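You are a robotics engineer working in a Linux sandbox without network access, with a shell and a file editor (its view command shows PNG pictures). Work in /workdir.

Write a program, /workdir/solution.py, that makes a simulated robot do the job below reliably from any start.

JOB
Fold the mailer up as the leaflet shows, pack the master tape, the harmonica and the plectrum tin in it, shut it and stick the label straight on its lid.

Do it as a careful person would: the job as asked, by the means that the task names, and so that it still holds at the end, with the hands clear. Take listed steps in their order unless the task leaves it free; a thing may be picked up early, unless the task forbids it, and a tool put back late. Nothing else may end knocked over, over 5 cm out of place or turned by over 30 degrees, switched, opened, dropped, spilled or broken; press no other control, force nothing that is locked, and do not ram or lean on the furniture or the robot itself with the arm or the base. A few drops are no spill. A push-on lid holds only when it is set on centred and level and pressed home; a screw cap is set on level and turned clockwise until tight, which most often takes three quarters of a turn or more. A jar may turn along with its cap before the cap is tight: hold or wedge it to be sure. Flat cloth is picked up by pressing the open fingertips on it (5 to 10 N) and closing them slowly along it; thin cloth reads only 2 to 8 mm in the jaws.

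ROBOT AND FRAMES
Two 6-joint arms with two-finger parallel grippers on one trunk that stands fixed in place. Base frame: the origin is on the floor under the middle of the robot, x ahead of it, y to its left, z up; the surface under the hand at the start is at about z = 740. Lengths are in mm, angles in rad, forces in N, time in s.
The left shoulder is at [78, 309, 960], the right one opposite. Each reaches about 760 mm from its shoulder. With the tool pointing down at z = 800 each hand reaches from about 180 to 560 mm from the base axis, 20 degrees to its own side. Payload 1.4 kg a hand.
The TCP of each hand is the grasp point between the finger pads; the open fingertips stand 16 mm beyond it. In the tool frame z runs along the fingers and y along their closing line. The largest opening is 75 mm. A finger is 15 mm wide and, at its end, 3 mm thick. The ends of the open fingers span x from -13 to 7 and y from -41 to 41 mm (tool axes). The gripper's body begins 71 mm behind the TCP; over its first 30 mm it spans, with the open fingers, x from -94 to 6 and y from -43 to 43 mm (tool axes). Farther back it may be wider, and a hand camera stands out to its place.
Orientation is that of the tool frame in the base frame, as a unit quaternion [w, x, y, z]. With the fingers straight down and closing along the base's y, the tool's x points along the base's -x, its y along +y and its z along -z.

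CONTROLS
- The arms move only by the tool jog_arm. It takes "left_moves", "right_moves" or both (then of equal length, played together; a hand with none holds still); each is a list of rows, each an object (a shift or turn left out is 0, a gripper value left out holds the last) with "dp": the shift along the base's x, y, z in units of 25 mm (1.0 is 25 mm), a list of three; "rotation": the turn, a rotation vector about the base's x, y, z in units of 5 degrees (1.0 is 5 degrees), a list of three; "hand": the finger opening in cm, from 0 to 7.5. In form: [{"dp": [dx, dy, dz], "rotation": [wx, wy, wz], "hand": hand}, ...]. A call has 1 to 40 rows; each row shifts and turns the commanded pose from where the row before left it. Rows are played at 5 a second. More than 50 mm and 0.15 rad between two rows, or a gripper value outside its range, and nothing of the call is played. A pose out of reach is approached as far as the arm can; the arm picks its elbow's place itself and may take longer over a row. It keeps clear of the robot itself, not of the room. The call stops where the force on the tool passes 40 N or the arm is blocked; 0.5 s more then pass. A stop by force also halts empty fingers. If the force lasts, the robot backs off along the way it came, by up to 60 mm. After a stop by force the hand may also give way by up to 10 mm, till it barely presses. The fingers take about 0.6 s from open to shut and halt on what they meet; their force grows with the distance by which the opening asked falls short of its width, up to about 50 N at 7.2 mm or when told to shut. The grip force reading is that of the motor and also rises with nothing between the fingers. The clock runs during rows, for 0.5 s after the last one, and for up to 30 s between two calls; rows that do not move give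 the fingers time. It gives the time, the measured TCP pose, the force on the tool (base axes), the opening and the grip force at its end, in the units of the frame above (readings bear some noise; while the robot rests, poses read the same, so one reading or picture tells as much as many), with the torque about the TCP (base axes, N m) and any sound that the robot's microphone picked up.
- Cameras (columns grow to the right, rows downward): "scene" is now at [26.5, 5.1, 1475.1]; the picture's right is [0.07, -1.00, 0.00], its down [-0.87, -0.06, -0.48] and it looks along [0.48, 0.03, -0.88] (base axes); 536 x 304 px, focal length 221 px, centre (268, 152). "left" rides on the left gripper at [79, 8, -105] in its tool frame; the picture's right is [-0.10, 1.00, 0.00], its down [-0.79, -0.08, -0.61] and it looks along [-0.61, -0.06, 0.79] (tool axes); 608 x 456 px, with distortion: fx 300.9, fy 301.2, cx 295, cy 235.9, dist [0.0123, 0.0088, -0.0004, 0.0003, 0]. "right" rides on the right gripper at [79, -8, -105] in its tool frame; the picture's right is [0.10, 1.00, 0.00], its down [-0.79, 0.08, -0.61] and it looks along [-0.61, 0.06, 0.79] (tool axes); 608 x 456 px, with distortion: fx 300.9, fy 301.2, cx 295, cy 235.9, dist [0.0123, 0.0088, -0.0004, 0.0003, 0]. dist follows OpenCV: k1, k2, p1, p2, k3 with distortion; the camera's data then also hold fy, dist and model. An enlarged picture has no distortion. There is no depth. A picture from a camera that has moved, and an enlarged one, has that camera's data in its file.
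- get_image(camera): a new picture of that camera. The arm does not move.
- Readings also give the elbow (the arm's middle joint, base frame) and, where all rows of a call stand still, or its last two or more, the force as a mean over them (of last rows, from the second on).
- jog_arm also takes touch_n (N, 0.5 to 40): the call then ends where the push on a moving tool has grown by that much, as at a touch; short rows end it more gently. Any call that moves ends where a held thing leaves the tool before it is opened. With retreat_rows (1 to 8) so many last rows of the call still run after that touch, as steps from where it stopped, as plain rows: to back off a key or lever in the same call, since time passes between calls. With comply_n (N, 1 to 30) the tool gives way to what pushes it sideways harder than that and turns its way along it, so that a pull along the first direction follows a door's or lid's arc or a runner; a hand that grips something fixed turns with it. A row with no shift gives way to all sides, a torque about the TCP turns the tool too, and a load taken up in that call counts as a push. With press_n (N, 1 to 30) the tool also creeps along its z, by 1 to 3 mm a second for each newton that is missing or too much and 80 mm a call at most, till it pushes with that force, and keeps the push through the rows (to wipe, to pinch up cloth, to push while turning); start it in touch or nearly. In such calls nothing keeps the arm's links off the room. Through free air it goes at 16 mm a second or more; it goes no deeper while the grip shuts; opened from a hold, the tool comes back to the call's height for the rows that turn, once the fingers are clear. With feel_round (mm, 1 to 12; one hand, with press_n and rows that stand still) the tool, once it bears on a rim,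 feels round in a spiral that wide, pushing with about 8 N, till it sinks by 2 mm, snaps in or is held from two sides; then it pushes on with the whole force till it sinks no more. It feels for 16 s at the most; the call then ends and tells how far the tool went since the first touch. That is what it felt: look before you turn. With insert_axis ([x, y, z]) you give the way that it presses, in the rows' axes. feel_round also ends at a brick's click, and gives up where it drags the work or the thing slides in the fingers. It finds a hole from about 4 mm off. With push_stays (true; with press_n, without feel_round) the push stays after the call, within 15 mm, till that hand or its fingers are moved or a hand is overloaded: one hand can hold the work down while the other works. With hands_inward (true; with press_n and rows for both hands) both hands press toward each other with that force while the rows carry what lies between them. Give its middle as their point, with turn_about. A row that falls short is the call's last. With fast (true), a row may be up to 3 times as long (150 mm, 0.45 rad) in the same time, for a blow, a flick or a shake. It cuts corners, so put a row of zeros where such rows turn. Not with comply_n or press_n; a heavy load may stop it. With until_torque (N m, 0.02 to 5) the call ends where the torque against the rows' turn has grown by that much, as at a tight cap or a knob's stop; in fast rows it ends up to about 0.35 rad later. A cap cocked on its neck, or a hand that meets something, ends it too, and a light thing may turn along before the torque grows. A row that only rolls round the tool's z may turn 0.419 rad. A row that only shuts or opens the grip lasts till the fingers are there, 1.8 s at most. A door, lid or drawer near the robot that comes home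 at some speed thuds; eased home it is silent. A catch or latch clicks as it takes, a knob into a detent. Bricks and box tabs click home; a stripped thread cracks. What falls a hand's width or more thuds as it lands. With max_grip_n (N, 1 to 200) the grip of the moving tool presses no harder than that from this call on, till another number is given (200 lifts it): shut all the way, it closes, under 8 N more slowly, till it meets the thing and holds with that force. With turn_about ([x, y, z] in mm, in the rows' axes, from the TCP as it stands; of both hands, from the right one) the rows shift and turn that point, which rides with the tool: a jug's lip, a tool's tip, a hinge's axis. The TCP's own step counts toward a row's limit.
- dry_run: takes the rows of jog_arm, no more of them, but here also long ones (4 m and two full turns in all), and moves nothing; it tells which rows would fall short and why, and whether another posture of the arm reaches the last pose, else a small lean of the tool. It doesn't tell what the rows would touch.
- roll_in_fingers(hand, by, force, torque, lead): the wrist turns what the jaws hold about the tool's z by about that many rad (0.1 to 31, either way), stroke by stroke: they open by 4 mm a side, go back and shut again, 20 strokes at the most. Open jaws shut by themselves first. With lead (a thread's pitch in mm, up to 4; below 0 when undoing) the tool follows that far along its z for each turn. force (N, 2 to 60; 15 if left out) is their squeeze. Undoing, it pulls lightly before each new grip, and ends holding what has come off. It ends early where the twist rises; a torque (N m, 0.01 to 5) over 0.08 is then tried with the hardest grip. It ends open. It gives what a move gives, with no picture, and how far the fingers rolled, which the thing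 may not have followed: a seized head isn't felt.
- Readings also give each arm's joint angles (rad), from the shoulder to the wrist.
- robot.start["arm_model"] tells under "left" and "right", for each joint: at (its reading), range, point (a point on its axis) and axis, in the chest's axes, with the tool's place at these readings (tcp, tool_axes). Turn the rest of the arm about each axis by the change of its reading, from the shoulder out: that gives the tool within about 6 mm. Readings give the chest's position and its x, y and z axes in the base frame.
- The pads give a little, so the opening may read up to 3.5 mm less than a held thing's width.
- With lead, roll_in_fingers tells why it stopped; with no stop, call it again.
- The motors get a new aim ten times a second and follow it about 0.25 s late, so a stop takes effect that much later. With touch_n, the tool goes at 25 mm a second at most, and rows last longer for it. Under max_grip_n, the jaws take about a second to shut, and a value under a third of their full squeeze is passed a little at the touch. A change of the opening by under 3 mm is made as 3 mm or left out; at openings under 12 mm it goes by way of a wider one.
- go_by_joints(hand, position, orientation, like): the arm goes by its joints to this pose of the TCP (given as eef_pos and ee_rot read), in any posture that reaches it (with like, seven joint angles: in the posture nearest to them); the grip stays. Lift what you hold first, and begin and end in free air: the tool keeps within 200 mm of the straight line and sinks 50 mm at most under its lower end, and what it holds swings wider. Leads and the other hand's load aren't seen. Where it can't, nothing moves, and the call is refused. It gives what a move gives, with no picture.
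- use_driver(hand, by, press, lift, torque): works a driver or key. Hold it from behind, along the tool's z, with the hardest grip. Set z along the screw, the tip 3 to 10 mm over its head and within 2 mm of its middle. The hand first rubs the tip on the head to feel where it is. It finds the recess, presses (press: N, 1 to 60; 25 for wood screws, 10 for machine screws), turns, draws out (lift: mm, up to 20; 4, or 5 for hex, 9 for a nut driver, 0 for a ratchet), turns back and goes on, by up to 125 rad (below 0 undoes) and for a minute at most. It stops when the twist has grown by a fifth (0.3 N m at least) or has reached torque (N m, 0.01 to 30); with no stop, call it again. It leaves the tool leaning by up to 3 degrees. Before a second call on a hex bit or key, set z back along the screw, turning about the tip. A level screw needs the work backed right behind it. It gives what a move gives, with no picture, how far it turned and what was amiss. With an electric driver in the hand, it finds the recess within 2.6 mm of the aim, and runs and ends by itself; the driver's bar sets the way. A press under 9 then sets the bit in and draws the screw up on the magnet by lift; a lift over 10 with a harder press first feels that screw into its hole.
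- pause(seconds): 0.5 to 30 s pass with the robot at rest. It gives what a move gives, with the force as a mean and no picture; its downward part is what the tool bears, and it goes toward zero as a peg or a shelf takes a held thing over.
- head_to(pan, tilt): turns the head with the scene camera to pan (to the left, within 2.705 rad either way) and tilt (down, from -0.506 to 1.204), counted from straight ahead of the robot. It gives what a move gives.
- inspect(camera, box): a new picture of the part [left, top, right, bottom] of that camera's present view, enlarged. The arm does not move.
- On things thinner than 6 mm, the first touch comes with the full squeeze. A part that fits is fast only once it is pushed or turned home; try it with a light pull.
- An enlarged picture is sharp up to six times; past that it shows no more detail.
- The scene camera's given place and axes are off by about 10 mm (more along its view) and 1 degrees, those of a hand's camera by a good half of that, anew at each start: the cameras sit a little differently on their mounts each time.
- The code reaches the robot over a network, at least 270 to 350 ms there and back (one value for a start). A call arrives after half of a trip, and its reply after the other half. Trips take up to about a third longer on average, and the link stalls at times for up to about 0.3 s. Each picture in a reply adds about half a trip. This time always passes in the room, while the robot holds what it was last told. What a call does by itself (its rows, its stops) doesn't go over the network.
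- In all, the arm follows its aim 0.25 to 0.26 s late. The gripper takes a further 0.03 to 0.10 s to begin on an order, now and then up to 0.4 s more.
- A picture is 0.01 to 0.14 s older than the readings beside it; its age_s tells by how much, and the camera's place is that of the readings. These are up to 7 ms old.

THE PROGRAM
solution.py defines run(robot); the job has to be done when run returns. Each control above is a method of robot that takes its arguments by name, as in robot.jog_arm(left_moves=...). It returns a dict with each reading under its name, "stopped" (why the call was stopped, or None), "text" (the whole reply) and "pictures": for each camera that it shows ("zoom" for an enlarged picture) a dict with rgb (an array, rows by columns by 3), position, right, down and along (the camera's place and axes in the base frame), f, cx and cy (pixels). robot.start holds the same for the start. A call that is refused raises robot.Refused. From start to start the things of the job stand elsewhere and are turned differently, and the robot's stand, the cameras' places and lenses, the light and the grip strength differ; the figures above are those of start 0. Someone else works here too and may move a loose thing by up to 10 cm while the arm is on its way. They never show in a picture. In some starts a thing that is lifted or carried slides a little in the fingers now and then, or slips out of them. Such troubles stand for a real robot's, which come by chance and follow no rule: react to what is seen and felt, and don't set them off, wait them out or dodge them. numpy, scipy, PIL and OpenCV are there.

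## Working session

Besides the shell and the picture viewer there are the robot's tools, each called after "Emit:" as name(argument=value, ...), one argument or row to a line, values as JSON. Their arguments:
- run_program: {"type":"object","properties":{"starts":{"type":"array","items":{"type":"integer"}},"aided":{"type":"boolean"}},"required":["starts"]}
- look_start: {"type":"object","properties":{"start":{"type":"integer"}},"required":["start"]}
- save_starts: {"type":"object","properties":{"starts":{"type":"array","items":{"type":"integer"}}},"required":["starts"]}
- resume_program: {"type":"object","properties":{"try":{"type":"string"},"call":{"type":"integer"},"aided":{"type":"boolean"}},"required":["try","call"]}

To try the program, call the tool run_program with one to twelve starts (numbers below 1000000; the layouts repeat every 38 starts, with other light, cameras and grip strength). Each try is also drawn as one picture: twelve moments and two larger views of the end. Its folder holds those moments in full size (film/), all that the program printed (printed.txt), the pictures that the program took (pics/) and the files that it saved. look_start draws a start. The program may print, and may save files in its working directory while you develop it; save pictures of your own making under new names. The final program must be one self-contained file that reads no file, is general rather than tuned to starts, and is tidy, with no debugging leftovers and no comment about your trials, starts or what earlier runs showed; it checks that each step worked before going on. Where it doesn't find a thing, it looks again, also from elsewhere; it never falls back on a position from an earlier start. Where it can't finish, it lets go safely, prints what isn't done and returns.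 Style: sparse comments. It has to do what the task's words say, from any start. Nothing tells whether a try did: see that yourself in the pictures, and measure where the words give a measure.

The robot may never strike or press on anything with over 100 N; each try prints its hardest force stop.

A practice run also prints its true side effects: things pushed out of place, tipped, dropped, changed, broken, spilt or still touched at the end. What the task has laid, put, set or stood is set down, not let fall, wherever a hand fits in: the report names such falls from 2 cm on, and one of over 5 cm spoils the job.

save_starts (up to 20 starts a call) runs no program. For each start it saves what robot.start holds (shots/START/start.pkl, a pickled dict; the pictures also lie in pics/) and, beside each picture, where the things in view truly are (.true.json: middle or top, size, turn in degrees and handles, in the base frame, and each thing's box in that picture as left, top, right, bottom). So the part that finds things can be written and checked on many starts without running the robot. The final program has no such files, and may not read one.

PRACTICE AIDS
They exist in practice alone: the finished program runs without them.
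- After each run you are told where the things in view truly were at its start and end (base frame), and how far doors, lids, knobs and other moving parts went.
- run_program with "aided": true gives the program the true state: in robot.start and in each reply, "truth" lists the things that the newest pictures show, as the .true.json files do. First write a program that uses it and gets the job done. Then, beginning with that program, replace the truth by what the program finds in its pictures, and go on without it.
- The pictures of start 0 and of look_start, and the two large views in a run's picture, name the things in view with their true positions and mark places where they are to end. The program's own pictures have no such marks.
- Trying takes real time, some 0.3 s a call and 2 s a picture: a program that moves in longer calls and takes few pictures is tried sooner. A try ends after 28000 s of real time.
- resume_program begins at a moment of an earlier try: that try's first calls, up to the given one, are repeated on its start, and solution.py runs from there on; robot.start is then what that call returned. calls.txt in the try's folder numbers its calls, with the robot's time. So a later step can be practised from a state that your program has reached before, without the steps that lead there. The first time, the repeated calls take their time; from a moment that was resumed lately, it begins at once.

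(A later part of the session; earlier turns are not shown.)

```bash
cd /workdir; cat rig.py geo.py dev2.py
```

```text
from arm import *
from scipy.optimize import least_squares
from scipy.spatial import cKDTree

DOWN = np.array([0, 0, -1.])
UP = -DOWN
BODY = np.array([155, 865.])
LEVER = np.array([450, 450, 380, 250, 200, 100.])


class Failed(Exception):
    pass


def log(*a):
    pass


class Rig:
    """Motion and pictures, in a frame in which the table top is level at z = TABLE."""
    clicks = 0

    def __init__(self, robot):
        self.robot, self.reply = robot, robot.start
        self.left, self.right = self.arms = [Arm(h, robot.start) for h in HANDS]
        self.head = View(robot.start['pictures']['scene'])
        self.head_fix = np.eye(4)
        self.mounts = {a.hand: inv(read_pose(robot.start, a.hand)) @ View(robot.start['pictures'][a.hand]).T for a in self.arms}

    def call(self, name, **arguments):
        reply = getattr(self.robot, name)(**arguments)
        self.clicks += str(reply.get('heard')).count('click')
        return reply

    def move(self, goals, speed=30, spin=7, grip=None, push=None, rest=0, **options):
        """Lead the arms through lists of true poses, openings and fingertip forces; speed and spin are mm and degrees a row."""
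        grip, push = grip or {}, push or {}
        goals = {a: [g] if isinstance(g, np.ndarray) else list(g) for a, g in goals.items()}
        for a in (*grip, *push):
            goals.setdefault(a, [a.aim])
        forces = {a: np.reshape(push.get(a, a.push), (-1, 3)).astype(float) for a in goals}
        paths, pushes, marks = {a: [] for a in goals}, {a: [] for a in goals}, [0]
        for i in range(max(map(len, goals.values()))):
            legs = {a: (g[min(i, len(g) - 1)], forces[a][min(i, len(forces[a]) - 1)]) for a, g in goals.items()}
            n = int(np.ceil(max(max(*np.array(gap(a.aim, T)) / (speed, spin), np.linalg.norm(F - a.push) / 4, .5)
                                for a, (T, F) in legs.items()) - 1e-6))
            for a, (T, F) in legs.items():
                paths[a] += [between(a.aim, T, (k + 1) / n) for k in range(n)]
                pushes[a] += [a.push + (F - a.push) * (k + 1) / n for k in range(n)]
                a.aim, a.push = T, F
            marks.append(marks[-1] + n)
        openings = {a: np.interp(range(marks[-1] + 1), marks, [a.grip, *g]) if np.ndim(g) else [g] for a, g in grip.items()}
        for a in grip:
            a.grip = openings[a][-1]
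        return self.play({a: a.rows(paths[a], pushes[a]) for a in goals}, openings, max(rest, any(map(np.ndim, grip.values()))), **options)

    def play(self, plans, openings, rest=0, **options):
        rows, firsts = {a: [] for a in plans}, [0]
        for step in zip(*plans.values()):
            n = int(max(max(np.array(gap(a.command, T)) / (49, 8.5)) for a, T in zip(plans, step))) + 1
            firsts.append(firsts[-1] + n)
            for a, T in zip(plans, step):
                row = {'dp': ((T[:3, 3] - a.command[:3, 3]) / 25 / n).tolist(),
                       'rotation': (np.degrees(rotvec(T[:3, :3] @ a.command[:3, :3].T)) / 5 / n).tolist()}
                rows[a] += [row] * n
                a.command = T
        for a in rows:
            rows[a] += [{}] * rest
            for i, width in zip(firsts, openings.get(a, ())):
                rows[a][i] = dict(rows[a][i], hand=float(np.clip(width, 0, 75)) / 10)
        for i in range(0, len(rows[a]), 40):
            self.reply = self.call('jog_arm', **{a.hand + '_moves': r[i:i + 40] for a, r in rows.items()}, **options)
            short = [a for a in plans if a.hand + ' hand out of reach' in self.reply['text']]
            if self.reply['stopped'] or short:
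                break
        for a in self.arms:
            lost = a in short or self.reply['stopped']
            if lost:
                a.command, a.lost = read_pose(self.reply, a.hand), a.lost or a in short
            a.read(self.reply)
            if lost:
                a.aim, a.way, a.push = a.at, np.zeros(6), np.zeros(3)
        if self.reply['stopped'] or short:
            raise Failed(self.reply['stopped'] or 'a hand could not get to its aim')

    def resync(self, a):
        """In free air: give the arm an absolute aim, so that its commanded pose is known again."""
        T = read_pose(self.reply, a.hand)
        x, y, z, w = Rot.from_matrix(T[:3, :3]).as_quat()
        self.reply = self.call('go_by_joints', hand=a.hand, position=T[:3, 3].tolist(), orientation=[w, x, y, z],
                               like=list(self.reply[a.hand + '_joint angles']))
        a.command, a.lost = T, False
        a.read(self.reply)

    def swing(self, goals, **options):
        """Go straight in joint space."""
        paths = {}
        for a, T in goals.items():
            q0, q1 = ik(a.hand, a.aim)[0], ik(a.hand, T)[0]
            paths[a] = [chain(a.hand, q0 + (q1 - q0) * t)[2] for t in np.linspace(0, 1, 5)[1:]]
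        return self.move(paths, **{'speed': 45, 'spin': 8, **options})

    def travel(self, a, goal, obstacles, opening=None, **options):
        """Go through free air, round the obstacles and the other arm."""
        other = self.arms[a is self.left]
        tree = cKDTree(np.vstack([obstacles, arm_points(other.hand, ik(other.hand, other.aim)[0], other.opening)]))
        width = max(a.opening, opening or 0)
        stops = [ik(a.hand, T)[0] for T in (a.aim, goal)]

        def room(q):
            p = arm_points(a.hand, q, width)
            return min(tree.query(p, distance_upper_bound=40)[0].min(), p[:, 2].min() - TABLE, (p[:, ::2] - BODY).max(1).min())

        def span(p, q):
            return np.linalg.norm((p - q) * LEVER)
        ends = [(q, room(q)) for q in stops]

        @lru_cache(None)
        def clear(i, j):
            way = np.linspace(stops[i], stops[j], int(span(stops[i], stops[j]) / 20) + 2)[1:-1]
            return all(room(q) > min(35, *(r - 4 + span(q, end) / 8 for end, r in ends)) for q in way)
        route, dice = (0, 1), np.random.default_rng(0)
        while not all(clear(*sorted(leg)) for leg in zip(route, route[1:])):
            if len(stops) > 150:
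                raise Failed('the %s arm found no free way' % a.hand)
            for _ in range(60):
                q = stops[0] + (stops[1] - stops[0]) * dice.random() + dice.normal(size=6) * dice.uniform(20, 130) / LEVER.clip(250)
                if min((q - Q_LOW).min(), (Q_HIGH - q).min(), q[2] - .4) > .12 and room(q) > 38:
                    stops.append(q)
            routes = sorted(((0, i, j, 1) for i in range(len(stops)) for j in range(len(stops))),
                            key=lambda r: sum(span(stops[i], stops[j]) for i, j in zip(r, r[1:])))
            route = next((r for r in routes if all(clear(*sorted(leg)) for leg in zip(r, r[1:]))), route)
        way = [q for i, j in zip(route, route[1:]) if i != j for q in np.linspace(stops[i], stops[j], int(span(stops[i], stops[j]) / 80) + 2)[1:]]
        log('travel', a.hand, route, len(stops), round(sum(span(stops[i], stops[j]) for i, j in zip(route, route[1:]))), [round(min(r, 99)) for _, r in ends])
        return self.move({a: [chain(a.hand, q)[2] for q in way]}, grip=None if opening is None else {a: opening}, **{'speed': 42, 'spin': 8, **options})

    def settle(self, *arms, within=1., tries=3):
        """Work off what the joints' friction has left of the way to the aim."""
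        for _ in range(tries):
            plans = {}
            for a in arms:
                if np.linalg.norm(apply(a.at, TIP) - apply(a.aim, TIP)) > within:
                    short = a.joints_for(a.aim, a.slack)[0] - a.q
                    stuck = np.abs(short) < np.radians(.06)
                    drive = np.where(a.lag * short > 0, np.maximum(np.abs(a.lag), .8 * FRICTION), .8 * FRICTION)
                    a.way = np.where(stuck, a.way, np.sign(short))
                    plans[a] = [chain(a.hand, a.q + np.where(stuck, .7 * a.lag, short + np.sign(short) * drive))[2]]
            if not plans:
                break
            self.play(plans, {}, rest=1)

    def look(self, camera, box=None):
        if box is None:
            reply = self.call('get_image', camera=camera)
        else:
            reply = self.call('inspect', camera=camera, box=[float(b) for b in box])
        view = View(next(iter(reply['pictures'].values())))
        if camera == 'scene':
            view.T = view.T @ self.head_fix
        else:
            a = self.arms[HANDS.index(camera)]
            view.T = self.camera(a)
        hidden = np.zeros(view.size[::-1], np.uint8)
        for a in self.arms:
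            parts = [apply(a.at, p) for p in hand_parts(a.opening)]
            for p in parts[:-3] if a.hand == camera else parts + a.links():
                if apply(inv(view.T), p)[:, 2].min() > 5:
                    cv2.fillConvexPoly(hidden, cv2.convexHull(view.project(p).clip(-5e3, 5e3).astype(np.int32)), 1)
        view.hidden = cv2.dilate(hidden, np.ones((9, 9), np.uint8))
        return view

    def camera(self, a, model=None):
        m = a.model if model is None else model
        return a.true_pose(a.q, a.slack, m) @ nudge(m[12:18]) @ self.mounts[a.hand]

    def zoom(self, points, margin=10):
        """An enlarged picture from the head that holds these points."""
        uv = self.head.project(np.array(points), self.head.T @ self.head_fix)
        lo, hi = uv.min(0) - margin, uv.max(0) + margin
        return self.look('scene', [*np.maximum(lo, 0), *np.minimum(hi, self.head.size)])


def level(x, y, yaw, z=TABLE):
    return pose((x, y, z), rz(np.radians(yaw)))


def yaw_of(T):
    return np.degrees(np.arctan2(T[1, 0], T[0, 0]))


def wrap(angle, period=360):
    return (angle + period / 2) % period - period / 2


def park_pose(a):
    return pose((250, 440 * a.side, 1000), tool_axes(DOWN, (-1, 0, 0)))


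def find_blank(view):
    """Coarse pose of the flat blank, and the share of it that shows teal."""
    step = 5
    X, Y = np.meshgrid(np.arange(-100, 1100, step), np.arange(-750, 750, step))
    uv = view.project(np.stack([X, Y, 0 * X + TABLE], -1))
    teal = view.sample(view.teal.astype('f4'), uv) * view.inside(uv)
    known = view.inside(uv) & (view.sample(view.hidden, uv, 0) == 0)
    score = np.where(known, 2 * teal - 1, 0).astype('f4')
    best = (-1e9,)
    for yaw in range(0, 360, 4):
        shape = np.zeros((131, 131), np.uint8)
        for _, _, _, outline in PANELS.values():
            p = np.array(outline) @ rz(np.radians(yaw))[:2, :2].T / step + 65
            cv2.fillPoly(shape, [np.round(p * 8).astype(np.int32)], 1, shift=3)
        _, value, _, (i, j) = cv2.minMaxLoc(cv2.matchTemplate(score, shape.astype('f4'), cv2.TM_CCORR))
        best = max(best, (value / shape.sum(), X[0, i + 65], Y[j + 65, 0], yaw))
    return level(*best[1:]), best[0]


def outline_points(box, angles, names=None):
    return np.vstack([apply(box @ P, [(x, y, 0) for x, y in PANELS[n][3]])
                      for n, P in panel_poses(angles).items() if not names or n in names])


def calibrate_head(rig, box):
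    """Fit the head camera and the flat blank to each other."""
    points = outline_points(box, {})
    uv = rig.head.project(points)
    lo, hi = np.maximum(uv.min(0) - 8, 0), np.minimum(uv.max(0) + 8, rig.head.size)
    mid = (lo[1] + hi[1]) / 2
    views = [rig.look('scene', (lo[0], top, hi[0], bottom)) for top, bottom in ((lo[1], mid), (mid, hi[1]))]
    x, _, good, total = fit(views, lambda x: (box @ level(*x[:3], 0), {}, [v.T @ nudge(x[3:]) for v in views]),
                            [30, 30, 10, 6, 6, 10, .7, .7, .7], (30, 20, 12, 8, 5, 3, 3))
    log('head', x, good, total)
    if good < .6 * total or good < 150:
        return None
    rig.head_fix = rig.head_fix @ nudge(x[3:])
    return box @ level(*x[:3], 0)


def viewing_pose(target, distance, R):
    return pose(np.array(target) - R @ (np.array([79, 0, -105]) + distance * np.array([-.61, 0, .79])), R)


def sight_blank(rig, a, box):
    view = rig.look(a.hand)
    A = view.T @ inv(rig.mounts[a.hand])
    wide = len(a.sightings) < 2
    x, C, good, total = fit([view], lambda x: (box, {}, [A @ nudge(x) @ rig.mounts[a.hand]]), [12] * 3 + [4] * 3,
                            (40, 30, 20, 10, 6, 4, 3, 3) if wide else (24, 14, 8, 4, 3, 3))
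    log('sight', a.hand, x, good, total)
    if good > .6 * total and good > 90:
        a.sightings.append((a.q, a.slack, A @ nudge(x), np.linalg.cholesky(C + np.diag([.3] * 3 + [.07] * 3) ** 2)))
        refit_arm(rig, a)


def sight_fingers(rig, a):
    """Find the open fingertips in the hand's own picture: that ties the camera to them."""
    view = rig.look(a.hand, (165, 160, 425, 290))
    points, ways = [], []
    for s in (-1, 1):
        edge = np.array([(6, 5.7, -6), (6, 2.5, 14.5), (6, 1.8, 16), (6, 0, 16), (-4, 0, 16), (-24, 0, -4)])
        edge = (edge + (0, a.opening / 2, 0)) * (1, s, 1)
        for i, n in ((0, 8), (2, 3), (3, 4), (4, 8)):
            points += [edge[i] + (edge[i + 1] - edge[i]) * t for t in np.linspace(.2, .8, n)]
            ways += [unit(edge[i + 1] - edge[i]) * s] * n
    points, ways = np.array(points), np.array(ways)
    light = np.log(view.smooth.sum(-1) + 20)
    x = a.model[12:18].copy()

    def pixels(x, p=points):
        return view.project(p, nudge(x) @ rig.mounts[a.hand])
    for reach in (30, 16, 8, 4):
        uv = pixels(x)
        d = pixels(x, points + ways) - uv
        n = d[:, ::-1] * (-1, 1) / np.linalg.norm(d, axis=1, keepdims=True)
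        steps = np.arange(-reach - 2, reach + 2.1, .5)
        profile = view.sample(light, uv[:, None] + steps[:, None] * n[:, None])
        rise = np.minimum(profile[:, 6:-2] - profile[:, 2:-6], 1) * (profile[:, :-8] < np.median(profile[:, 0]) + .3)
        seen, keep = uv + steps[4:-4][rise.argmax(1), None] * n, rise.max(1) > .12
        x = least_squares(lambda x: np.r_[np.sum((pixels(x) - seen) * n, 1)[keep] / 2, (x - a.model[12:18]) / ([4] * 3 + [.3] * 3)],
                          x, loss='cauchy', f_scale=reach / 6).x
    keep &= np.abs(np.sum((pixels(x) - seen) * n, 1)) < 2.5
    log('fingers', a.hand, x - a.model[12:18], keep.sum(), len(keep))
    if keep.mean() > .7:
        a.fingers = (view.f, view.c, points[keep], seen[keep], n[keep])
        refit_arm(rig, a)


def refit_arm(rig, a):
    def errors(y):
        m = MODEL_MEAN + y * MODEL_SIGMA
        out = [y]
        if a.fingers:
            f, c, points, seen, n = a.fingers
            p = apply(inv(nudge(m[12:18]) @ rig.mounts[a.hand]), points)
            out.append(np.sum((p[:, :2] / p[:, 2:] * f + c - seen) * n, 1) / 4)
        for q, way, seen, L in a.sightings:
            E = inv(seen) @ a.true_pose(q, way, m) @ nudge(m[12:18])
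            out.append(np.linalg.solve(L, np.r_[E[:3, 3], np.degrees(rotvec(E[:3, :3]))]))
        return np.concatenate(out)
    before = a.at
    result = least_squares(errors, (a.model - MODEL_MEAN) / MODEL_SIGMA, loss='soft_l1', f_scale=2.5, max_nfev=6)
    a.model = MODEL_MEAN + result.x * MODEL_SIGMA
    a.aim = a.at @ inv(before) @ a.aim
    return result.cost


def calibrate_arm(rig, a, box):
    """Look at the flat blank from many postures and fit the arm's errors."""
    centre = apply(box, (0, 30, 0))
    heading = np.degrees(np.arctan2(centre[1] - 300 * a.side, centre[0] - 60))
    for lean, tilt, roll, distance in ((0, 0, 0, 300), (10, 30, -50, 240), (-35, 20, -80, 230), (-40, -30, 10, 200),
                                       (0, -35, 70, 230), (-25, 10, 95, 220), (5, 40, 30, 230), (-5, -10, -30, 190),
                                       (-45, 35, 40, 210), (-20, -35, -70, 230)):
        for shrink in (1, .8, .6, .4):
            R = rot(UP, heading) @ rot((0, 1, 0), lean * shrink) @ rot((1, 0, 0), tilt * shrink) @ rot(UP, roll * shrink)
            T = viewing_pose(centre, distance, R @ tool_axes(DOWN, (-1, 0, 0)))
            T[2, 3] += max(0, TABLE + 110 - min(apply(T, p)[:, 2].min() for p in hand_parts(0)))
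            if ik(a.hand, T)[1] > .1 and (T[:3, :3] @ (-.61, 0, .79))[2] < -.55:
                rig.swing({a: T}, grip={a: 0}, rest=1)
                sight_blank(rig, a, box)
                break
    if len(a.sightings) < 5:
        raise Failed('the %s hand could not see the blank well enough' % a.hand)
from rig import *

EDGE = np.array([-7, 2.8, 13.])


def axes(out, near, spin, side=1):
    """Fingers down, camera toward -y; then spun, leaned toward -y and leaned outward (degrees)."""
    out, near, spin = np.radians([out * side, near * side ** 0, spin * side])
    return ry(out) @ rx(near) @ rz(spin) @ tool_axes(DOWN, (0, -1, 0))


def flap_axes(lean, twist, spin, way):
    lean, twist, spin = np.radians([lean, twist * way, spin * way])
    return ry(lean) @ rx(twist) @ rz(spin) @ tool_axes(DOWN, (0, -way, 0))


def placed(frame, point, R, tip=TIP):
    R = frame[:3, :3] @ R
    return pose(apply(frame, point) - R @ tip, R)


def crease(box, x, y, outward):
    return box @ level(x, y, outward, 1.5)


def polar(angle, r, y=0., behind=0.):
    return ry(-np.radians(angle)) @ (r, y, -behind)
import pickle, os, time
import rig as R_
from rig import *
np.set_printoptions(precision=1, suppress=True, linewidth=200)
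def log(*a):
    with open('log.txt', 'a') as f: print(*[round(float(x),2) if isinstance(x,(float,np.floating)) else x for x in a], file=f)
R_.log=log
SHORT={'mailer front wall':'front','mailer back wall':'back','mailer lid':'lid','mailer tuck flap':'tuck'}
for s_,n_ in (('left','L'),('right','R')):
    for a_,b_ in (('outer wall','outer'),('wall top','top'),('inner wall','inner'),('front ear','fear'),('back ear','bear'),('lid wing','wing')): SHORT[f'mailer {s_} {a_}']=b_+n_
class DevRig(Rig):
    def __init__(self, robot):
        self.n=0; self.rec=[]; self.truth={t['name']:t for t in robot.start.get('truth',[])}; self.views=[]
        super().__init__(robot)
    def call(self,name,**k):
        r=super().call(name,**k); self.n+=1
        for t in r.get('truth',[]): self.truth[t['name']]=dict(t,n=self.n)
        if r.get('stopped'): log('STOPPED',self.n,r['stopped'])
        if name=='jog_arm':
            for l in r['text'].split('\n'):
                if not l.startswith(('stops so far','stopped in','truth','time','left_','right_','chest','head','left joints','right joints')): log('  TEXT',self.n,l[:200])
        return r
    def look(self,*a,**k):
        v=super().look(*a,**k)
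        self.views.append(dict(n=self.n,cam=a[0],T=v.T.copy(),f=v.f,c=v.c,k=v.k,rgb=v.rgb,hidden=v.hidden,truth=dict(self.truth),arms=[(x.at,x.opening,x.q) for x in self.arms]))
        return v
    def play(self,*a,**k):
        try: super().play(*a,**k)
        finally: self.note()
    def note(self):
        import check
        A=[check.arm_balls(x.hand,x.at,x.opening) for x in self.arms]; d=check.ball_gap(A[0][0],A[1][0]); mg=[np.degrees(min((x.q-Q_LOW).min(),(Q_HIGH-x.q).min())) for x in self.arms]
        if d<30 or min(mg)<4: log('  TIGHT',self.n,'hands',round(d),'joint margins',np.array(mg))
        self.rec.append(dict(n=self.n,t=self.reply['time'],arms=[dict(q=x.q,lag=x.lag,at=x.at,aim=x.aim,felt=x.felt,push=x.push,way=x.way,cmd=x.command) for x in self.arms],reply={a:b for a,b in self.reply.items() if a not in('pictures','truth')}))
    def show(self,a,tag=''):
        log(tag,self.n,a.hand[0],'tip',apply(a.at,TIP),'err',apply(a.at,TIP)-apply(a.aim,TIP),'lag',np.degrees(a.lag),'F',a.felt,'open',a.opening)
    def angles(self):
        return ' '.join(f"{SHORT[n]}={t['now']}" for n, t in sorted(self.truth.items()) if 'now' in t and n in SHORT and t.get('n',0)>=self.n-1 and abs(t['now'])>.15)
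    def dump(self):
        pickle.dump(self.rec,open('rec.pkl','wb')); pickle.dump(self.views,open('views.pkl','wb'))
    def checkpoint(self,tag,**extra):
        d={k:v for k,v in self.__dict__.items() if k not in('robot','rec','views')}
        pickle.dump((d,extra),open(f'cp_{tag}.pkl','wb')); log('CHECKPOINT',tag,'call',self.n,'t',self.reply['time'])
    @classmethod
    def restore(cls,robot,run,tag):
        import glob
        d,extra=pickle.load(open(sorted(glob.glob(f'/workdir/runs/{run}*/cp_{tag}.pkl'))[-1],'rb'))
        self=cls.__new__(cls); self.__dict__.update(d); self.robot=robot; self.rec=[]; self.views=[]
        if 'things' not in d: self.things=np.vstack([apply(level(482,326,-97),filled(block((-59,59),(-60,60),(0,75)),12)),apply(level(469,-356,80),filled(block((-70,70),(-150,150),(0,20)),15))])
        return self,extra
def load_view(d):
    v=View(dict(rgb=d['rgb'],position=d['T'][:3,3],right=d['T'][:3,0],down=d['T'][:3,1],along=d['T'][:3,2],f=d['f'][0],fy=d['f'][1],cx=d['c'][0]+.5,cy=d['c'][1]+.5,dist=d['k']))
    v.hidden=d['hidden']; return v

def tool_at(box,point,z,x,tip=TIP):
    R=box[:3,:3]@tool_axes(z,x)
    return pose(apply(box,point)-R@np.array(tip,float),R)
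```

```bash
cd /workdir; cat task.py
```

```text
from geo import *


class Mailer:
    def __init__(self, T):
        self.T, self.angles = T, {}

    def points(self, names=None):
        return outline_points(self.T, self.angles, names)

    def cloud(self):
        return np.vstack([apply(self.T @ P, CLOUDS[n]) for n, P in panel_poses(self.angles).items()])


def hand_axes(a, out=0, near=0, spin=0):
    """Fingers down, camera toward the robot; then spun, leaned toward the robot and leaned to the arm's own side."""
    out, near, spin = np.radians([out * a.side, near, spin * a.side])
    return rx(-out) @ ry(-near) @ rz(-spin) @ tool_axes(DOWN, (-1, 0, 0))


def tip_pose(point, R, tip=TIP):
    return pose(np.array(point, float) - R @ tip, R)


def raised(T, by):
    return pose(UP * by) @ T


def go(rig, m, a, T, opening=None, **options):
    rig.travel(a, T, np.vstack([m.cloud(), rig.things]), opening, **options)


def stand_by(rig, m, *arms):
    for a in arms or rig.arms:
        go(rig, m, a, tip_pose((270, 270 * a.side, TABLE + 190), hand_axes(a, 10, 0, 50)), rest=1)


def locate(rig, m, free=None, slop=(8, 8, 3), cameras=('scene', *HANDS)):
    """Fit the mailer's place, and the angles of the free panels, to new pictures."""
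    free = free or {}
    views = [rig.zoom(m.points()) if c == 'scene' else rig.look(c) for c in cameras]
    k = 3 + len(free)

    def state(x):
        angles = {**m.angles, **{n: m.angles.get(n, 0) + d for n, d in zip(free, x[3:])}}
        return m.T @ level(*x[:3], 0), angles, [v.T @ nudge(x[k + 6 * i:]) for i, v in enumerate(views)]
    sigma = [*slop, *free.values()] + [s for c in cameras for s in ([1] * 3 + [.1] * 3 if c == 'scene' else [1.5] * 3 + [.4] * 3)]
    x, C, good, total = fit(views, state, sigma, (30, 20, 12, 7, 4, 3))
    m.T, m.angles, _ = state(x)
    log('locate', m.T[:2, 3], yaw_of(m.T), {n: round(m.angles[n]) for n in free}, 'moved', x[:3], 'sd', np.sqrt(np.diag(C))[:k], good, total)
    return good / max(total, 1)


def pressing_axes(a, p):
    return hand_axes(a, 20, np.clip((np.hypot(p[0] - 60, p[1] - 300 * a.side) - 400) / 4, 0, 33))


def drag(rig, m, path, points, force=7, mu=.5, speed=9):
    """Slide the flat parts over the table under two fingertips."""
    tips = {a: np.array([apply(B, (*points[a], 2)) for B in (m.T, *path)]) for a in rig.arms}
    poses = {a: [tip_pose(p, pressing_axes(a, p)) for p in tips[a]] for a in rig.arms}
    ways = {a: [unit(d + 1e-6) for d in np.gradient(tips[a], axis=0)] for a in rig.arms}
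    rig.swing({a: raised(p[0], 70) for a, p in poses.items()}, grip={a: 0 for a in rig.arms})
    rig.move({a: raised(p[0], 14) for a, p in poses.items()}, speed=20)
    rig.move({a: [p[0]] * 2 for a, p in poses.items()}, push={a: [DOWN * 0, DOWN * force] for a in rig.arms}, speed=6, rest=1)
    rig.move(poses, push={a: force * (DOWN + mu * np.array(ways[a])) for a in rig.arms}, speed=speed, rest=2)
    m.T = path[-1]
    rig.move({a: [raised(p[-1], z) for z in (0, 6, 70)] for a, p in poses.items()}, push={a: [DOWN * 2, DOWN * 0] for a in rig.arms}, speed=20)


def hold(rig, a, T, force=16):
    rig.move({a: raised(T, 14)}, speed=20)
    rig.move({a: [T, T]}, push={a: [DOWN * 0, DOWN * force]}, speed=6, rest=1)


def let_go(rig, a, *then):
    rig.move({a: [a.aim, raised(a.aim, 8), *then]}, push={a: [DOWN * 2, DOWN * 0]}, speed=20)


def flap_normal(F, angle):
    return F[:3, :3] @ polar(angle + 90, 1)


def over_edge(F, way, reach, y):
    return placed(F, (reach + 10, y, 70), flap_axes(9, -10, 7, way), EDGE * (1, way, 1))


def get_under(rig, a, F, way, reach, y, squeeze):
    """Press a fingertip against the edge of a flat flap, lift the flap by friction and twist the tip under it."""
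    tip, push = EDGE * (1, way, 1), -squeeze * F[:3, 0]

    def at(x, z, lean=9, twist=-10, spin=7):
        return placed(F, (x, y, z), flap_axes(lean, twist, spin, way), tip)

    def radius():
        return np.hypot(*apply(inv(F) @ a.at, tip)[::2])
    for lean in (9, 12, 6, 9, 14):
        rig.move({a: at(reach + 10, 16, lean)}, speed=20)
        rig.move({a: [at(reach + 8, z, lean) for z in (8, -.5)]}, speed=5)
        rig.move({a: at(reach, -.5, lean)}, push={a: push + DOWN}, rest=1)
        r = radius()
        steps = [(7, lean, -10, 7), (11, lean, 8, 7), (15, lean, 25, 2), (18, 19, 25, 2), (20, 28, 25, 2)]
        if abs(r - reach) < 10:
            rig.move({a: [at(np.sqrt(r * r - z * z), z, *turns) for z, *turns in steps]}, push={a: push}, speed=6, spin=6)
            log('under', r - reach, radius() - r, rig.angles())
            if radius() > r - 9:
                return rig.move({a: at(np.sqrt(r * r - 32 * 32), 32, 42, 25, 2)}, push={a: push * .7}, speed=6, spin=6)
        rig.move({a: [raised(a.aim, 6), at(reach + 15, 35)]}, push={a: 0 * UP}, speed=15)
    raise Failed('a flap could not be lifted')


def sweep(rig, a, F, way, steps, **options):
    """Push a flap round its crease; a step is (angle, radius, place along the crease, lean, twist, force)."""
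    poses = [placed(F, polar(angle, r, y, 2), flap_axes(lean, twist, 0, way)) for angle, r, y, lean, twist, _ in steps]
    rig.move({a: poses}, push={a: [flap_normal(F, s[0]) * s[5] for s in steps]}, **options)
    log('sweep', steps[-1], rig.angles())


def fold_back_wall(rig, m):
    L, R = rig.arms
    F = crease(m.T, 0, 56.5, 90)
    rest = tip_pose(apply(m.T, (0, -12, 2)), hand_axes(L, 55))
    go(rig, m, L, raised(rest, 70), 0)
    go(rig, m, R, over_edge(F, 1, 245, 5), 0)
    hold(rig, L, rest, 18)
    get_under(rig, R, F, 1, 245, 5, 6.5)
    sweep(rig, R, F, 1, [(14, 234, 5, 58, 22, 0), (24, 228, 5, 68, 20, 0), (36, 220, 5, 70, 15, 1), (50, 212, 5, 72, 15, 1), (63, 200, 5, 72, 15, 1)], speed=16)
    sweep(rig, R, F, 1, [(63, 130, 5, 72, 15, 1), (66, 62, 5, 68, 15, 3), (90, 60, 5, 56, 15, 5), (115, 60, 5, 48, 15, 7), (141, 60, 5, 42, 15, 10)], speed=12, rest=85)
    sweep(rig, R, F, 1, [(115, 60, 5, 48, 15, 3), (90, 60, 5, 56, 15, 0), (60, 70, 5, 62, 15, 0), (40, 140, 5, 55, 15, 0)], speed=15)
    let_go(rig, L, raised(rest, 70))
    m.angles['back'] = 84


def fold_front_wall(rig, m):
    """Rock the blank back by its standing lid to get a finger under the front wall, then fold that."""
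    L, R = rig.arms
    F, B = crease(m.T, 0, -56.5, -90), crease(m.T, 0, 56.5, 90)
    rest = tip_pose(apply(m.T, (35, 13, 2)), hand_axes(R, 3, 24))

    def lid(turned, r=220):
        return placed(B, polar(m.angles['back'] + turned, r, -25, -3), flap_axes(4, 22, 0, 1))

    def edge(r, z, lean=18):
        return placed(F, (r, -28, z), flap_axes(lean, 20, 0, -1))
    go(rig, m, L, edge(84, 50), 0)
    go(rig, m, R, lid(9, 270), 0)
    rig.move({R: lid(9), L: edge(84, 9)}, speed=20)
    rig.move({R: lid(-33)}, speed=10, rest=2)
    log('rocked', rig.angles()); rig.zoom(m.points())
    rig.move({L: edge(55, 9, 36)}, speed=10, spin=5)
    rig.move({R: [lid(0), lid(9, 270)]}, speed=12)
    go(rig, m, R, pose(m.T[:3, :3] @ (10, -22, 60)) @ rest)
    hold(rig, R, rest, 14)
    log('held', rig.angles())
    sweep(rig, L, F, -1, [(22, 57, -28, 46, 20, 2), (45, 57, -25, 52, 20, 3), (65, 56, -22, 52, 10, 3.5), (90, 56, -22, 53, 0, 4), (115, 56, -22, 54, 0, 6), (141, 56, -22, 55, 0, 10)], speed=10, rest=85)
    sweep(rig, L, F, -1, [(115, 56, -22, 54, 0, 3), (90, 56, -22, 50, 0, 0), (60, 70, -22, 40, 0, 0), (60, 130, -22, 25, 0, 0)], speed=15)
    m.angles['front'] = 82
    stand_by(rig, m, L)
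    let_go(rig, R, pose(m.T[:3, :3] @ (20, -5, 95)) @ rest)


def carry(rig, m, path):
    """Slide the mailer along by its front wall."""
    R = rig.right
    F = crease(m.T, 0, -56.5, -90)
    grasp = inv(m.T) @ placed(F, polar(m.angles['front'], 44, 40), flap_axes(3, 26, 0, -1))
    above = pose(-45 * grasp[:3, 2]) @ grasp
    go(rig, m, R, m.T @ above, 40)
    rig.move({R: m.T @ grasp}, speed=12, rest=1)
    rig.move({}, grip={R: 0}, rest=3)
    log('pinch', R.opening, rig.angles())
    rig.move({R: [B @ grasp for B in path]}, speed=15, spin=5, rest=1)
    m.T = path[-1]
    rig.move({}, grip={R: 36}, rest=2)
    rig.move({R: m.T @ above})


def side_frame(m, a):
    """The crease of the side wall on this arm's side; y runs toward the lid on the right, toward the front on the left."""
    return crease(m.T, -83.3 * a.side, 0, 90 + 90 * a.side)


def fold_ear(rig, m, a, end):
    F, way = side_frame(m, a), -a.side
    wall = m.angles['back' if end > 0 else 'front']
    root = 56.5 + 18 / np.tan(np.radians(wall))

    def at(angle, r=37, behind=3):
        x, _, y = polar(angle, r, 0, behind)
        turns = ((53, 53, 50, 48), (15, 17, 27, 34), (0, -3, -17, -26)) if end > 0 else ((55,) * 4, (11, 18, 18, 5), (0,) * 4)
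        lean, twist, spin = (np.interp(angle, (0, 60, 115, 154), v) for v in turns)
        return placed(F, (x - 3.3, (root - y) * end * way, 17), flap_axes(lean, twist, spin, way), (6 if end > 0 else np.interp(angle, (60, 120), (-4, 6)), 0, 16))

    def push(angle, force):
        x, _, y = polar(angle + 90, force)
        return F[:3, :3] @ (x, -y * end * way, 0)
    clear = 16 if end > 0 else 24
    go(rig, m, a, raised(at(0, 85, clear), 25), 0)
    rig.move({a: [at(0, 70, clear), at(0, 39, clear - 6)]}, speed=15)
    steps = [(0, 0), (20, 1), (45, 1.6), (70, 1.8), (95, 2), (120, 2.2), (154, 2.3)]
    rig.move({a: [at(angle) for angle, _ in steps]}, push={a: [push(*s) for s in steps]}, speed=9, rest=20)
    log('ear', rig.angles())
    rig.move({a: [at(120), at(95), at(70), raised(at(30, 80, 0), 15)]}, push={a: [push(120, 1), push(95, 0)]}, speed=15)
    m.angles[('bear' if end > 0 else 'fear') + a.hand[0].upper()] = 82
    log('ear', rig.angles())


def hold_floor(rig, m, a, x=-50, force=20):
    rest = tip_pose(apply(m.T, (x * a.side, -7, 2)), hand_axes(a, 36, 0, 90))
    go(rig, m, a, pose(m.T[:3, :3] @ (-20 * a.side, -5, 60)) @ rest, 0)
    hold(rig, a, rest, force)


def roll_side_wall(rig, m, a):
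    F, way = side_frame(m, a), -a.side
    y = -14 * way
    go(rig, m, a, over_edge(F, way, 145.4, 0), 0)
    get_under(rig, a, F, way, 145.4, 0, 6.5)
    sweep(rig, a, F, way, [(28, 134, 0, 58, 24, .5), (48, 128, y, 62, 22, .8), (70, 124, y, 60, 22, 1), (90, 121, y, 54, 25, 1)], speed=14)

    def jaws(angle, lean, opening, r=50):
        """The inner fingertip on the inner wall, which has turned by this angle from the upright."""
        top = polar(90, 71) + polar(90 + angle / 2, 6.8)
        return placed(F, top + polar(90 + angle, r, y, 1.5), flap_axes(lean, 25, 0, way), (1, way * opening / 2, 16))
    steps = [(22, 52, 40), (45, 48, 74), (70, 37, 74), (90, 28, 68), (112, 17, 58), (135, 10, 46), (158, 4, 29), (178, 0, 11)]
    rig.move({a: [jaws(*s) for s in steps]}, grip={a: [s[2] for s in steps]},
             push={a: [DOWN * np.interp(s[0], (45, 90, 135, 178), (1, 2, 2, 0)) for s in steps]}, speed=7, spin=4)
    rig.move({}, grip={a: 0}, rest=4)
    log('squeezed', a.opening, rig.angles())
    m.angles.update({k + a.hand[0].upper(): 90 for k in ('outer', 'top', 'inner', 'fear', 'bear')})


def astride(m, a, z):
    """The jaws over this arm's side wall, leaning so that the gripper's rail lies along its top."""
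    return placed(side_frame(m, a), (-3.4, -16 * a.side, z), flap_axes(0, 41, 0, -a.side), (6, 0, 16))


def latch_side_wall(rig, m, a):
    before = rig.clicks
    rig.move({}, grip={a: 25}, rest=2)
    rig.move({a: astride(m, a, 22)}, speed=8, rest=1)
    rig.move({}, grip={a: 0}, rest=4)
    rig.move({}, grip={a: 0}, rest=2, max_grip_n=6)
    rig.move({a: [astride(m, a, z) for z in (14, 8, 5)]}, push={a: [DOWN * f for f in (6, 10, 15)]}, speed=5, rest=2)
    log('latch', a.opening, rig.clicks - before, rig.angles())
    rig.move({a: astride(m, a, 8)}, push={a: DOWN * 10}, grip={a: 0}, rest=3, max_grip_n=200)
    m.angles.update(front=87, back=87)


def shift_by_wall(rig, m, a, goal):
    rig.move({a: astride(m, a, 10)}, push={a: 0 * UP})
    m.T = goal
    rig.move({a: astride(m, a, 10)}, speed=12, spin=4)
    rig.move({a: astride(m, a, 8)}, push={a: DOWN * 12}, rest=1)


def straighten_back(rig, m, a, x=-10):
    """Push the back wall upright from behind."""
    F, way = side_frame(m, a), -a.side

    def at(angle, x=x, lean=76, twist=7):
        y, _, z = polar(angle, 48, 0, 1.5)
        return placed(F, (x, (56.5 + y) * way, z), flap_axes(lean, twist, 4, way), (6, 0, 16))
    start = m.angles['back'] - 13
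    go(rig, m, a, at(start, 45, 62, 16), 0)
    rig.move({a: [at(start, 15), at(start), at(80), at(95)]}, push={a: [0 * UP, 0 * UP, -m.T[:3, 1], -3 * m.T[:3, 1]]}, speed=8, rest=8)
    log('straight', rig.angles())
    rig.move({a: [at(85), at(76), at(68)]}, push={a: [-m.T[:3, 1], 0 * UP]}, speed=4)
    rig.move({a: [at(68, 15), at(68, 45, 62, 16)]}, speed=15)
    m.angles['back'] = 83
    log('straight', rig.angles())


def straighten_front(rig, m, a):
    F, y = crease(m.T, 0, -56.5, -90), -58 * a.side
    start = m.angles['front'] - 14
    go(rig, m, a, placed(F, polar(start, 90, y), flap_axes(30, 15, 0, a.side)), 0)
    sweep(rig, a, F, a.side, [(start, 55, y, 30, 15, 0), (94, 55, y, 26, 15, 2.5)], speed=8, rest=12)
    sweep(rig, a, F, a.side, [(65, 55, y, 30, 15, 0), (65, 90, y, 30, 15, 0)], speed=10)
    m.angles['front'] = 83
```

```bash
cd /workdir; cat lid.py; cat solution.py; cat start21.py; cat opt.py t4.py t3.py fake.py mont.py; ls runs | tail -30
```

```text
from task import *


def lid_frame(m):
    """At the lid's hinge: x to the right, y along the lid, z toward its inner side."""
    return m.T @ panel_poses(m.angles)['lid'] @ pose((0, 127.2, .5))


def leave_wall(rig, m, a):
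    rig.move({a: astride(m, a, 14)}, push={a: 0 * UP}, speed=8)
    rig.move({}, grip={a: 34}, rest=2)
    rig.move({a: pose(m.T[:3, :3] @ (0, -55, 90)) @ a.aim}, speed=20)


def lid_grasp(m, back=0):
    way = np.array([np.cos(np.radians(25)), -np.sin(np.radians(25)), 0])
    return placed(lid_frame(m), np.array([-55, 48, 0]) - back * way, tool_axes(way, (0, -1, 0)))


def pinch_lid(rig, m):
    L = rig.left
    go(rig, m, L, lid_grasp(m, 95), 45)
    rig.move({L: lid_grasp(m)}, speed=15, rest=1)
    rig.move({}, grip={L: 0}, rest=4)
    log('lid pinch', L.opening, rig.angles())


def fold_tuck(rig, m):
    L, R = rig.arms
    F = lid_frame(m) @ pose((0, 110, 0))

    def at(angle, r=52, behind=2):
        y, _, z = polar(angle, r, 0, behind)
        return tip_pose(apply(F, (25, y, z)), hand_axes(R, np.interp(angle, (0, 90), (45, 30)), np.interp(angle, (0, 45, 90, 130), (4, 4, 20, 45)), 20), (6, 0, 16))

    def push(angle, force):
        y, _, z = polar(angle + 90, force)
        return F[:3, :3] @ (0, y, z)
    go(rig, m, R, at(0, 90, 18), 0)
    rig.move({R: at(0, 52, 14)}, speed=15)
    steps = [(0, 0), (12, 3), (28, 5), (45, 5), (70, 4), (95, 4), (120, 4), (145, 4), (163, 4.5)]
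    rig.move({R: [at(angle) for angle, _ in steps]}, push={R: [push(*s) for s in steps], L: [-push(*s) for s in steps]}, speed=9, rest=20)
    log('tuck', rig.angles())
    rig.move({R: [at(120), at(95), at(70), at(60, 80, 20)]}, push={R: [push(120, 1), 0 * UP], L: 0 * UP}, speed=15)
    m.angles['tuck'] = 97
    log('tuck', rig.angles())


def fold_wing(rig, m, a, give):
    """Fold a wing in; its crease gives forward by up to so many mm."""
    way, other = -a.side, rig.arms[a is rig.left]

    def at(angle, r=44, behind=2, u=62):
        lean, twist, spin = (np.interp(angle, (0, 30, 60, 115, 154), v) for v in ((64, 64, 62, 62, 66), (14, 36, 34, 30, 34), (0, 0, -3, -17, -26)))
        x, _, z = polar(angle, r, 0, behind + max(0, twist - angle) * .4)
        F = lid_frame(m) @ pose((0, 0, give * np.interp(angle, (0, 25, 95, 125, 155), (0, .85, 1, .45, -.2))))
        return tip_pose(apply(F, ((72.3 + x) * way, u, z)), side_frame(m, a)[:3, :3] @ flap_axes(lean, twist, spin, way), (6, 0, 16))

    def push(angle, force):
        x, _, z = polar(angle + 82, force)
        return lid_frame(m)[:3, :3] @ (x * way, 0, z)
    go(rig, m, a, at(0, 95, 12, 80), 0)
    rig.move({a: [at(0, 80, 12, 70), at(0, 44, 8)]}, speed=15)
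    steps = [(0, 0), (12, 1.5), (28, 2.5), (45, 3), (70, 3.5), (95, 3.5), (120, 3.5), (152, 3.5)]
    brace = other.push
    rig.move({a: [at(angle) for angle, _ in steps]}, push={a: [push(*s) for s in steps], other: [brace - .7 * push(*s) for s in steps]}, speed=8, rest=20)
    log('wing', rig.angles())
    rig.move({a: [at(120), at(95), at(70), at(30, 90, 0, 70)]}, push={a: [push(120, 1), 0 * UP], other: brace}, speed=15)
    m.angles['wing' + a.hand[0].upper()] = 85
    log('wing', rig.angles())


def front_grasp(m, a, back=0):
    T = placed(crease(m.T, 0, -56.5, -90), polar(m.angles['front'], 46, -30 * a.side), flap_axes(3, 42, 0, a.side))
    return T @ pose((0, 0, -back))


def pinch_front(rig, m, a):
    go(rig, m, a, front_grasp(m, a, 55), 36)
    rig.move({a: front_grasp(m, a)}, speed=12, rest=1)
    rig.move({}, grip={a: 0}, rest=3)
    rig.move({}, push={a: DOWN * 6}, rest=1)
    log('front pinch', a.opening, rig.angles())


def release(rig, a, opening, back):
    rig.move({}, push={a: 0 * UP}, grip={a: opening}, rest=2)
    rig.move({a: a.aim @ pose((0, 0, -back))}, speed=20)


def hold_wall_top(rig, m, a):
    """One fingertip presses on the side wall's top; the other, against its outer face, keeps it on the rim."""
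    def at(x, z):
        return placed(side_frame(m, a), (x, 8 * a.side, z), flap_axes(50, 5, 0, -a.side), (1, -a.side * 4.5, 16))
    go(rig, m, a, at(25, 90), 9)
    rig.move({a: [at(10, 73), at(-5, 73)]}, speed=6, rest=1)
    rig.move({a: at(-5, 71)}, push={a: DOWN * 18}, rest=1)
    log('top', rig.angles())


def shut_lid(rig, m):
    """With the jaws over the lid's front edge, one finger brings the lid down and the other steers the tuck flap in."""
    L = rig.left

    def point(angle, r, behind=0.):
        z, _, y = polar(angle, r, 0, behind)
        return np.array([0, -y, z])

    def jaws(lid, u, lean, opening):
        rear = point(lid, u, 2) + (5, 58, 72.5)
        return placed(m.T, rear, rx(np.radians(lean)) @ ry(-.65) @ tool_axes(DOWN, (-1, 0, 0)), (4, opening / 2, 16))
    steps = [(0, 84, 12, 75, 0), (15, 82, 10, 75, 3), (30, 78, 10, 75, 3.5), (52, 74, 16, 75, 3), (52, 74, 16, 40, 2.5), (60, 73, 21, 40, 2.3), (70, 76, 25, 40, 2.3),
             (71, 78, 22, 75, 2.5), (80, 88, 8, 75, 3), (90, 96, 0, 75, 5)]
    go(rig, m, L, pose(m.T[:3, :3] @ (-30, 2, 48)) @ jaws(*steps[0][:4]), 75)
    for s in steps:
        rig.move({L: jaws(*s[:4])}, grip={L: [s[3]]}, push={L: m.T[:3, :3] @ point(s[0] + 90, s[4])}, speed=8, spin=4, rest=3, max_grip_n=7)
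        log(s, L.opening, apply(L.at, TIP) - apply(L.aim, TIP), rig.angles()); rig.zoom(m.points())
    rig.move({}, push={L: DOWN * 9}, rest=5); log(rig.angles())
    m.angles['lid'] = 90
    let_go(rig, L, raised(L.aim, 70)); log(rig.angles())
import sys
sys.path.insert(0,'/workdir')
from dev2 import *
import task, lid
from lid import *
task.log=lid.log=log
def run(robot):
    g,e=DevRig.restore(robot,'046','wings'); L,R=g.arms; m=e['m']
    try:
        hold_wall_top(g,m,R); shut_lid(g,m); let_go(g,R,raised(R.aim,50)); stand_by(g,m); g.zoom(m.points()); log(g.angles())
        g.checkpoint('shut',m=m)
    finally: g.dump()
from dev2 import *
def begin(robot):
    g,e=DevRig.restore(robot,'008','cal'); g2,_=DevRig.restore(robot,'009','cal')
    for a,b in zip(g.arms,g2.arms):
        a.model,a.fingers=b.model,b.fingers; a.aim=a.at; a.lost=False
    return g,e['box']
from fake import *
from task import *
import itertools
def clear(m,hand,T,opening=0,skip=(),other=None,tipzone=14,table=22):
    b,mg,n=arm_balls(hand,T,opening); loc=apply(inv(T),b[:,:3])[:,2]
    g={k:v for k,v in panel_gaps(b[loc<16-tipzone],m.T,m.angles).items() if k not in skip and panel_poses(m.angles)[k][2,2]<.99}
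    g['table']=(b[loc<-30,2]-b[loc<-30,3]).min()-740-table+10; g['joint']=np.degrees(mg)*2
    c=b[:n,:3]; g['body']=np.maximum(c[:,0]-150,c[:,2]-855).min()
    if other is not None: g['hands']=ball_gap(b,other)-20
    return g
def best(m,hand,f,grid,top=4,**k):
    out=[]
    for p in itertools.product(*grid):
        g=clear(m,hand,f(*p),**k); v=np.array(list(g.values())); out.append((-5*np.log(np.exp(-v/5).sum()),p,g))
    out.sort(key=lambda x:-x[0])
    for s,p,g in out[:top]: print(p,{k:round(v) for k,v in g.items() if v<18})
from opt import *
from lid import *
m=Mailer(level(430,-93,-90)); g=Fake(m); L,R=g.arms
m.angles=dict(back=88,front=88,**{k+s:90 for k in ('outer','top','inner','fear','bear') for s in 'LR'})
print(np.degrees(L.margin(lid_grasp(m))),np.degrees(L.margin(lid_grasp(m,95))))
other=arm_balls('left',lid_grasp(m),3)[0]
F = lid_frame(m) @ pose((0, 110, 0))
for angle in (0,45,90,125,155):
    m.angles['tuck']=angle; print(angle)
    y,_,z=polar(angle,48,0,2)
    best(m,'right',lambda o,n,s:tip_pose(apply(F,(25,y,z)),hand_axes(R,o,n,s),(6,0,16)),[(30,45,60,75),(0,15,30,45),(-30,0,30)],top=4,other=other,tipzone=16)
from fake import *
from task import *
import lid; from lid import *
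lid.log=lambda *a:0
import sys
y=float(sys.argv[1])
m=Mailer(level(430,y,-90)); g=Fake(m); L,R=g.arms; g.zoom=lambda *a:0; g.clicks=0
m.angles=dict(back=89,front=89,tuck=97,wingL=85,wingR=85,**{k+s:90 for k in ('outer','top','inner','fear','bear') for s in 'LR'})
g.skip=('lid','tuck','wingL','wingR')
hold_wall_top(g,m,R); shut_lid(g,m)
g.draw(*[int(x) for x in sys.argv[2:]])
"""Run production moves offline and report clearances."""
from check import *
import task, arm
from scipy.spatial.distance import cdist
class FArm:
    def __init__(s,h): s.hand,s.side=h,SIDE[h]; s.push=np.zeros(3); s.opening=s.grip=0; s.aim=task.tip_pose((270,270*s.side,930),task.hand_axes(s,10,0,50))
    at=property(lambda s:s.aim)
    yielding=Arm.yielding
    def margin(s,T): return ik(s.hand,T)[1]
class Fake(Rig):
    def __init__(s,m,skip=()): s.left,s.right=s.arms=[FArm(h) for h in HANDS]; s.m=m; s.skip=skip; s.states=[]; s.n=0; s.things=np.zeros((0,3))
    def angles(s): return ''
    def settle(s,*a,**k): pass
    def move(s,goals,speed=30,spin=7,grip=None,push=None,rest=0,**o):
        import inspect
        grip,push=grip or {},push or {}
        goals={a:[g] if isinstance(g,np.ndarray) else list(g) for a,g in goals.items()}
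        for a in(*grip,*push): goals.setdefault(a,[a.aim])
        for a in grip:
            if not np.ndim(grip[a]): a.opening=a.grip=grip[a]
        W={}
        def worst(k,v,info=''):
            if v<W.get(k,(1e9,))[0]: W[k]=(v,info)
        for i in range(max(map(len,goals.values()))):
            A={a:a.aim for a in goals}; O={a:a.opening for a in goals}
            for t in(.34,.67,1):
                for a,g in goals.items():
                    a.aim=between(A[a],g[min(i,len(g)-1)],t); F=np.reshape(push.get(a,a.push),(-1,3)); a.push=F[min(i,len(F)-1)]
                    if np.ndim(grip.get(a,0)): a.opening=a.grip=O[a]+t*(grip[a][i]-O[a])
                B=[arm_balls(a.hand,a.aim,a.opening) for a in s.arms]
                d=ball_gap(B[0][0],B[1][0])
                if d<W.get('hands',(35,))[0]:
                    P,Q=B[0][0][::3],B[1][0][::3]; D=cdist(P[:,:3],Q[:,:3])-P[:,3:]-Q[:,3]; u,v=np.unravel_index(D.argmin(),D.shape)
                    W['hands']=(d,f'wp{i} L{apply(inv(s.left.aim),P[u,:3]).round()} R{apply(inv(s.right.aim),Q[v,:3]).round()}')
                for a,(b,mg,n) in zip(s.arms,B):
                    if a not in goals: continue
                    q=ik(a.hand,a.aim)[0]; u=q+a.yielding(q,a.push); mm=np.minimum(u-Q_LOW,Q_HIGH-u)
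                    if min(mg,mm.min())<.1: worst(a.hand[0]+'joint',np.degrees(min(mg,mm.min())),f'wp{i} j{mm.argmin()}')
                    c=apply(chain(a.hand,u)[2],np.vstack(hand_parts(a.opening))); body=np.maximum(c[:,0]-150,c[:,2]-855).min()
                    if body<20: worst(a.hand[0]+'body',body,f'wp{i}')
                    loc=apply(inv(a.aim),b[:,:3])[:,2]; tb=(b[loc<-45,2]-b[loc<-45,3]).min()-740
                    if tb<25: worst(a.hand[0]+'table',tb,f'wp{i}')
                    for k,v in panel_gaps(b[loc<-6],s.m.T,s.m.angles).items():
                        if v<8 and k not in s.skip and panel_poses(s.m.angles)[k][2,2]<.99: worst(a.hand[0]+k,v,f'wp{i}')
        s.n+=1; s.states.append((s.m.T,dict(s.m.angles),{a.hand:(a.aim,a.opening) for a in s.arms}))
        f=[x for x in inspect.stack()[1:5] if x.function not in('swing','travel','go')][0]
        if W: print(s.n-1,f.function,f.lineno,'; '.join(f'{k} {v:.0f} {i}' for k,(v,i) in W.items()))
    def draw(s,*ks): cv2.imwrite('view/a.png',np.vstack([render(*s.states[k]) for k in ks]))
task.log=lambda *a:None
import rig as _r; _r.log=print
import sys,pickle
from PIL import Image, ImageDraw
def montage(ims,cols,w,out,labels=None):
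    h=max(int(w*i.height/i.width) for i in ims)
    M=Image.new('RGB',(cols*w,h*((len(ims)+cols-1)//cols)))
    for k,i in enumerate(ims):
        j=i.resize((w,int(w*i.height/i.width)),Image.LANCZOS)
        if labels: ImageDraw.Draw(j).text((3,3),str(labels[k]),fill='yellow')
        M.paste(j,((k%cols)*w,(k//cols)*h))
    M.save(out)
if __name__=='__main__':
    import glob
    d=sorted(glob.glob(f'runs/{sys.argv[1]}*'))[-1]
    fs=sorted(f for f in glob.glob(d+'/pics/*.png') if '/000_' not in f)
    cols=int(sys.argv[2]); w=int(sys.argv[3])
    if len(sys.argv)>4:
        sel=eval(f'list(range({len(fs)}))[{sys.argv[4]}]') if ':' in sys.argv[4] else [int(x) for x in sys.argv[4].split(',')]
    else: sel=list(range(len(fs)))
    montage([Image.open(fs[i]) for i in sel],cols,w,'view/a.png',[f'{i} '+fs[i].split('/')[-1][:-4] for i in sel]); print(d,len(fs))
018_start21
019_start21
020_start21
021_start21
022_start21
023_start21
024_start21
025_start21
026_start21
027_start21
028_start21
029_start21
030_start21
031_start21
032_start21
033_start21
034_start21
035_start21
036_start21
037_start21
038_start21
039_start21
040_start21
041_start21
042_start21
043_start21
044_start21
045_start21
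046_start21
047_start21
```

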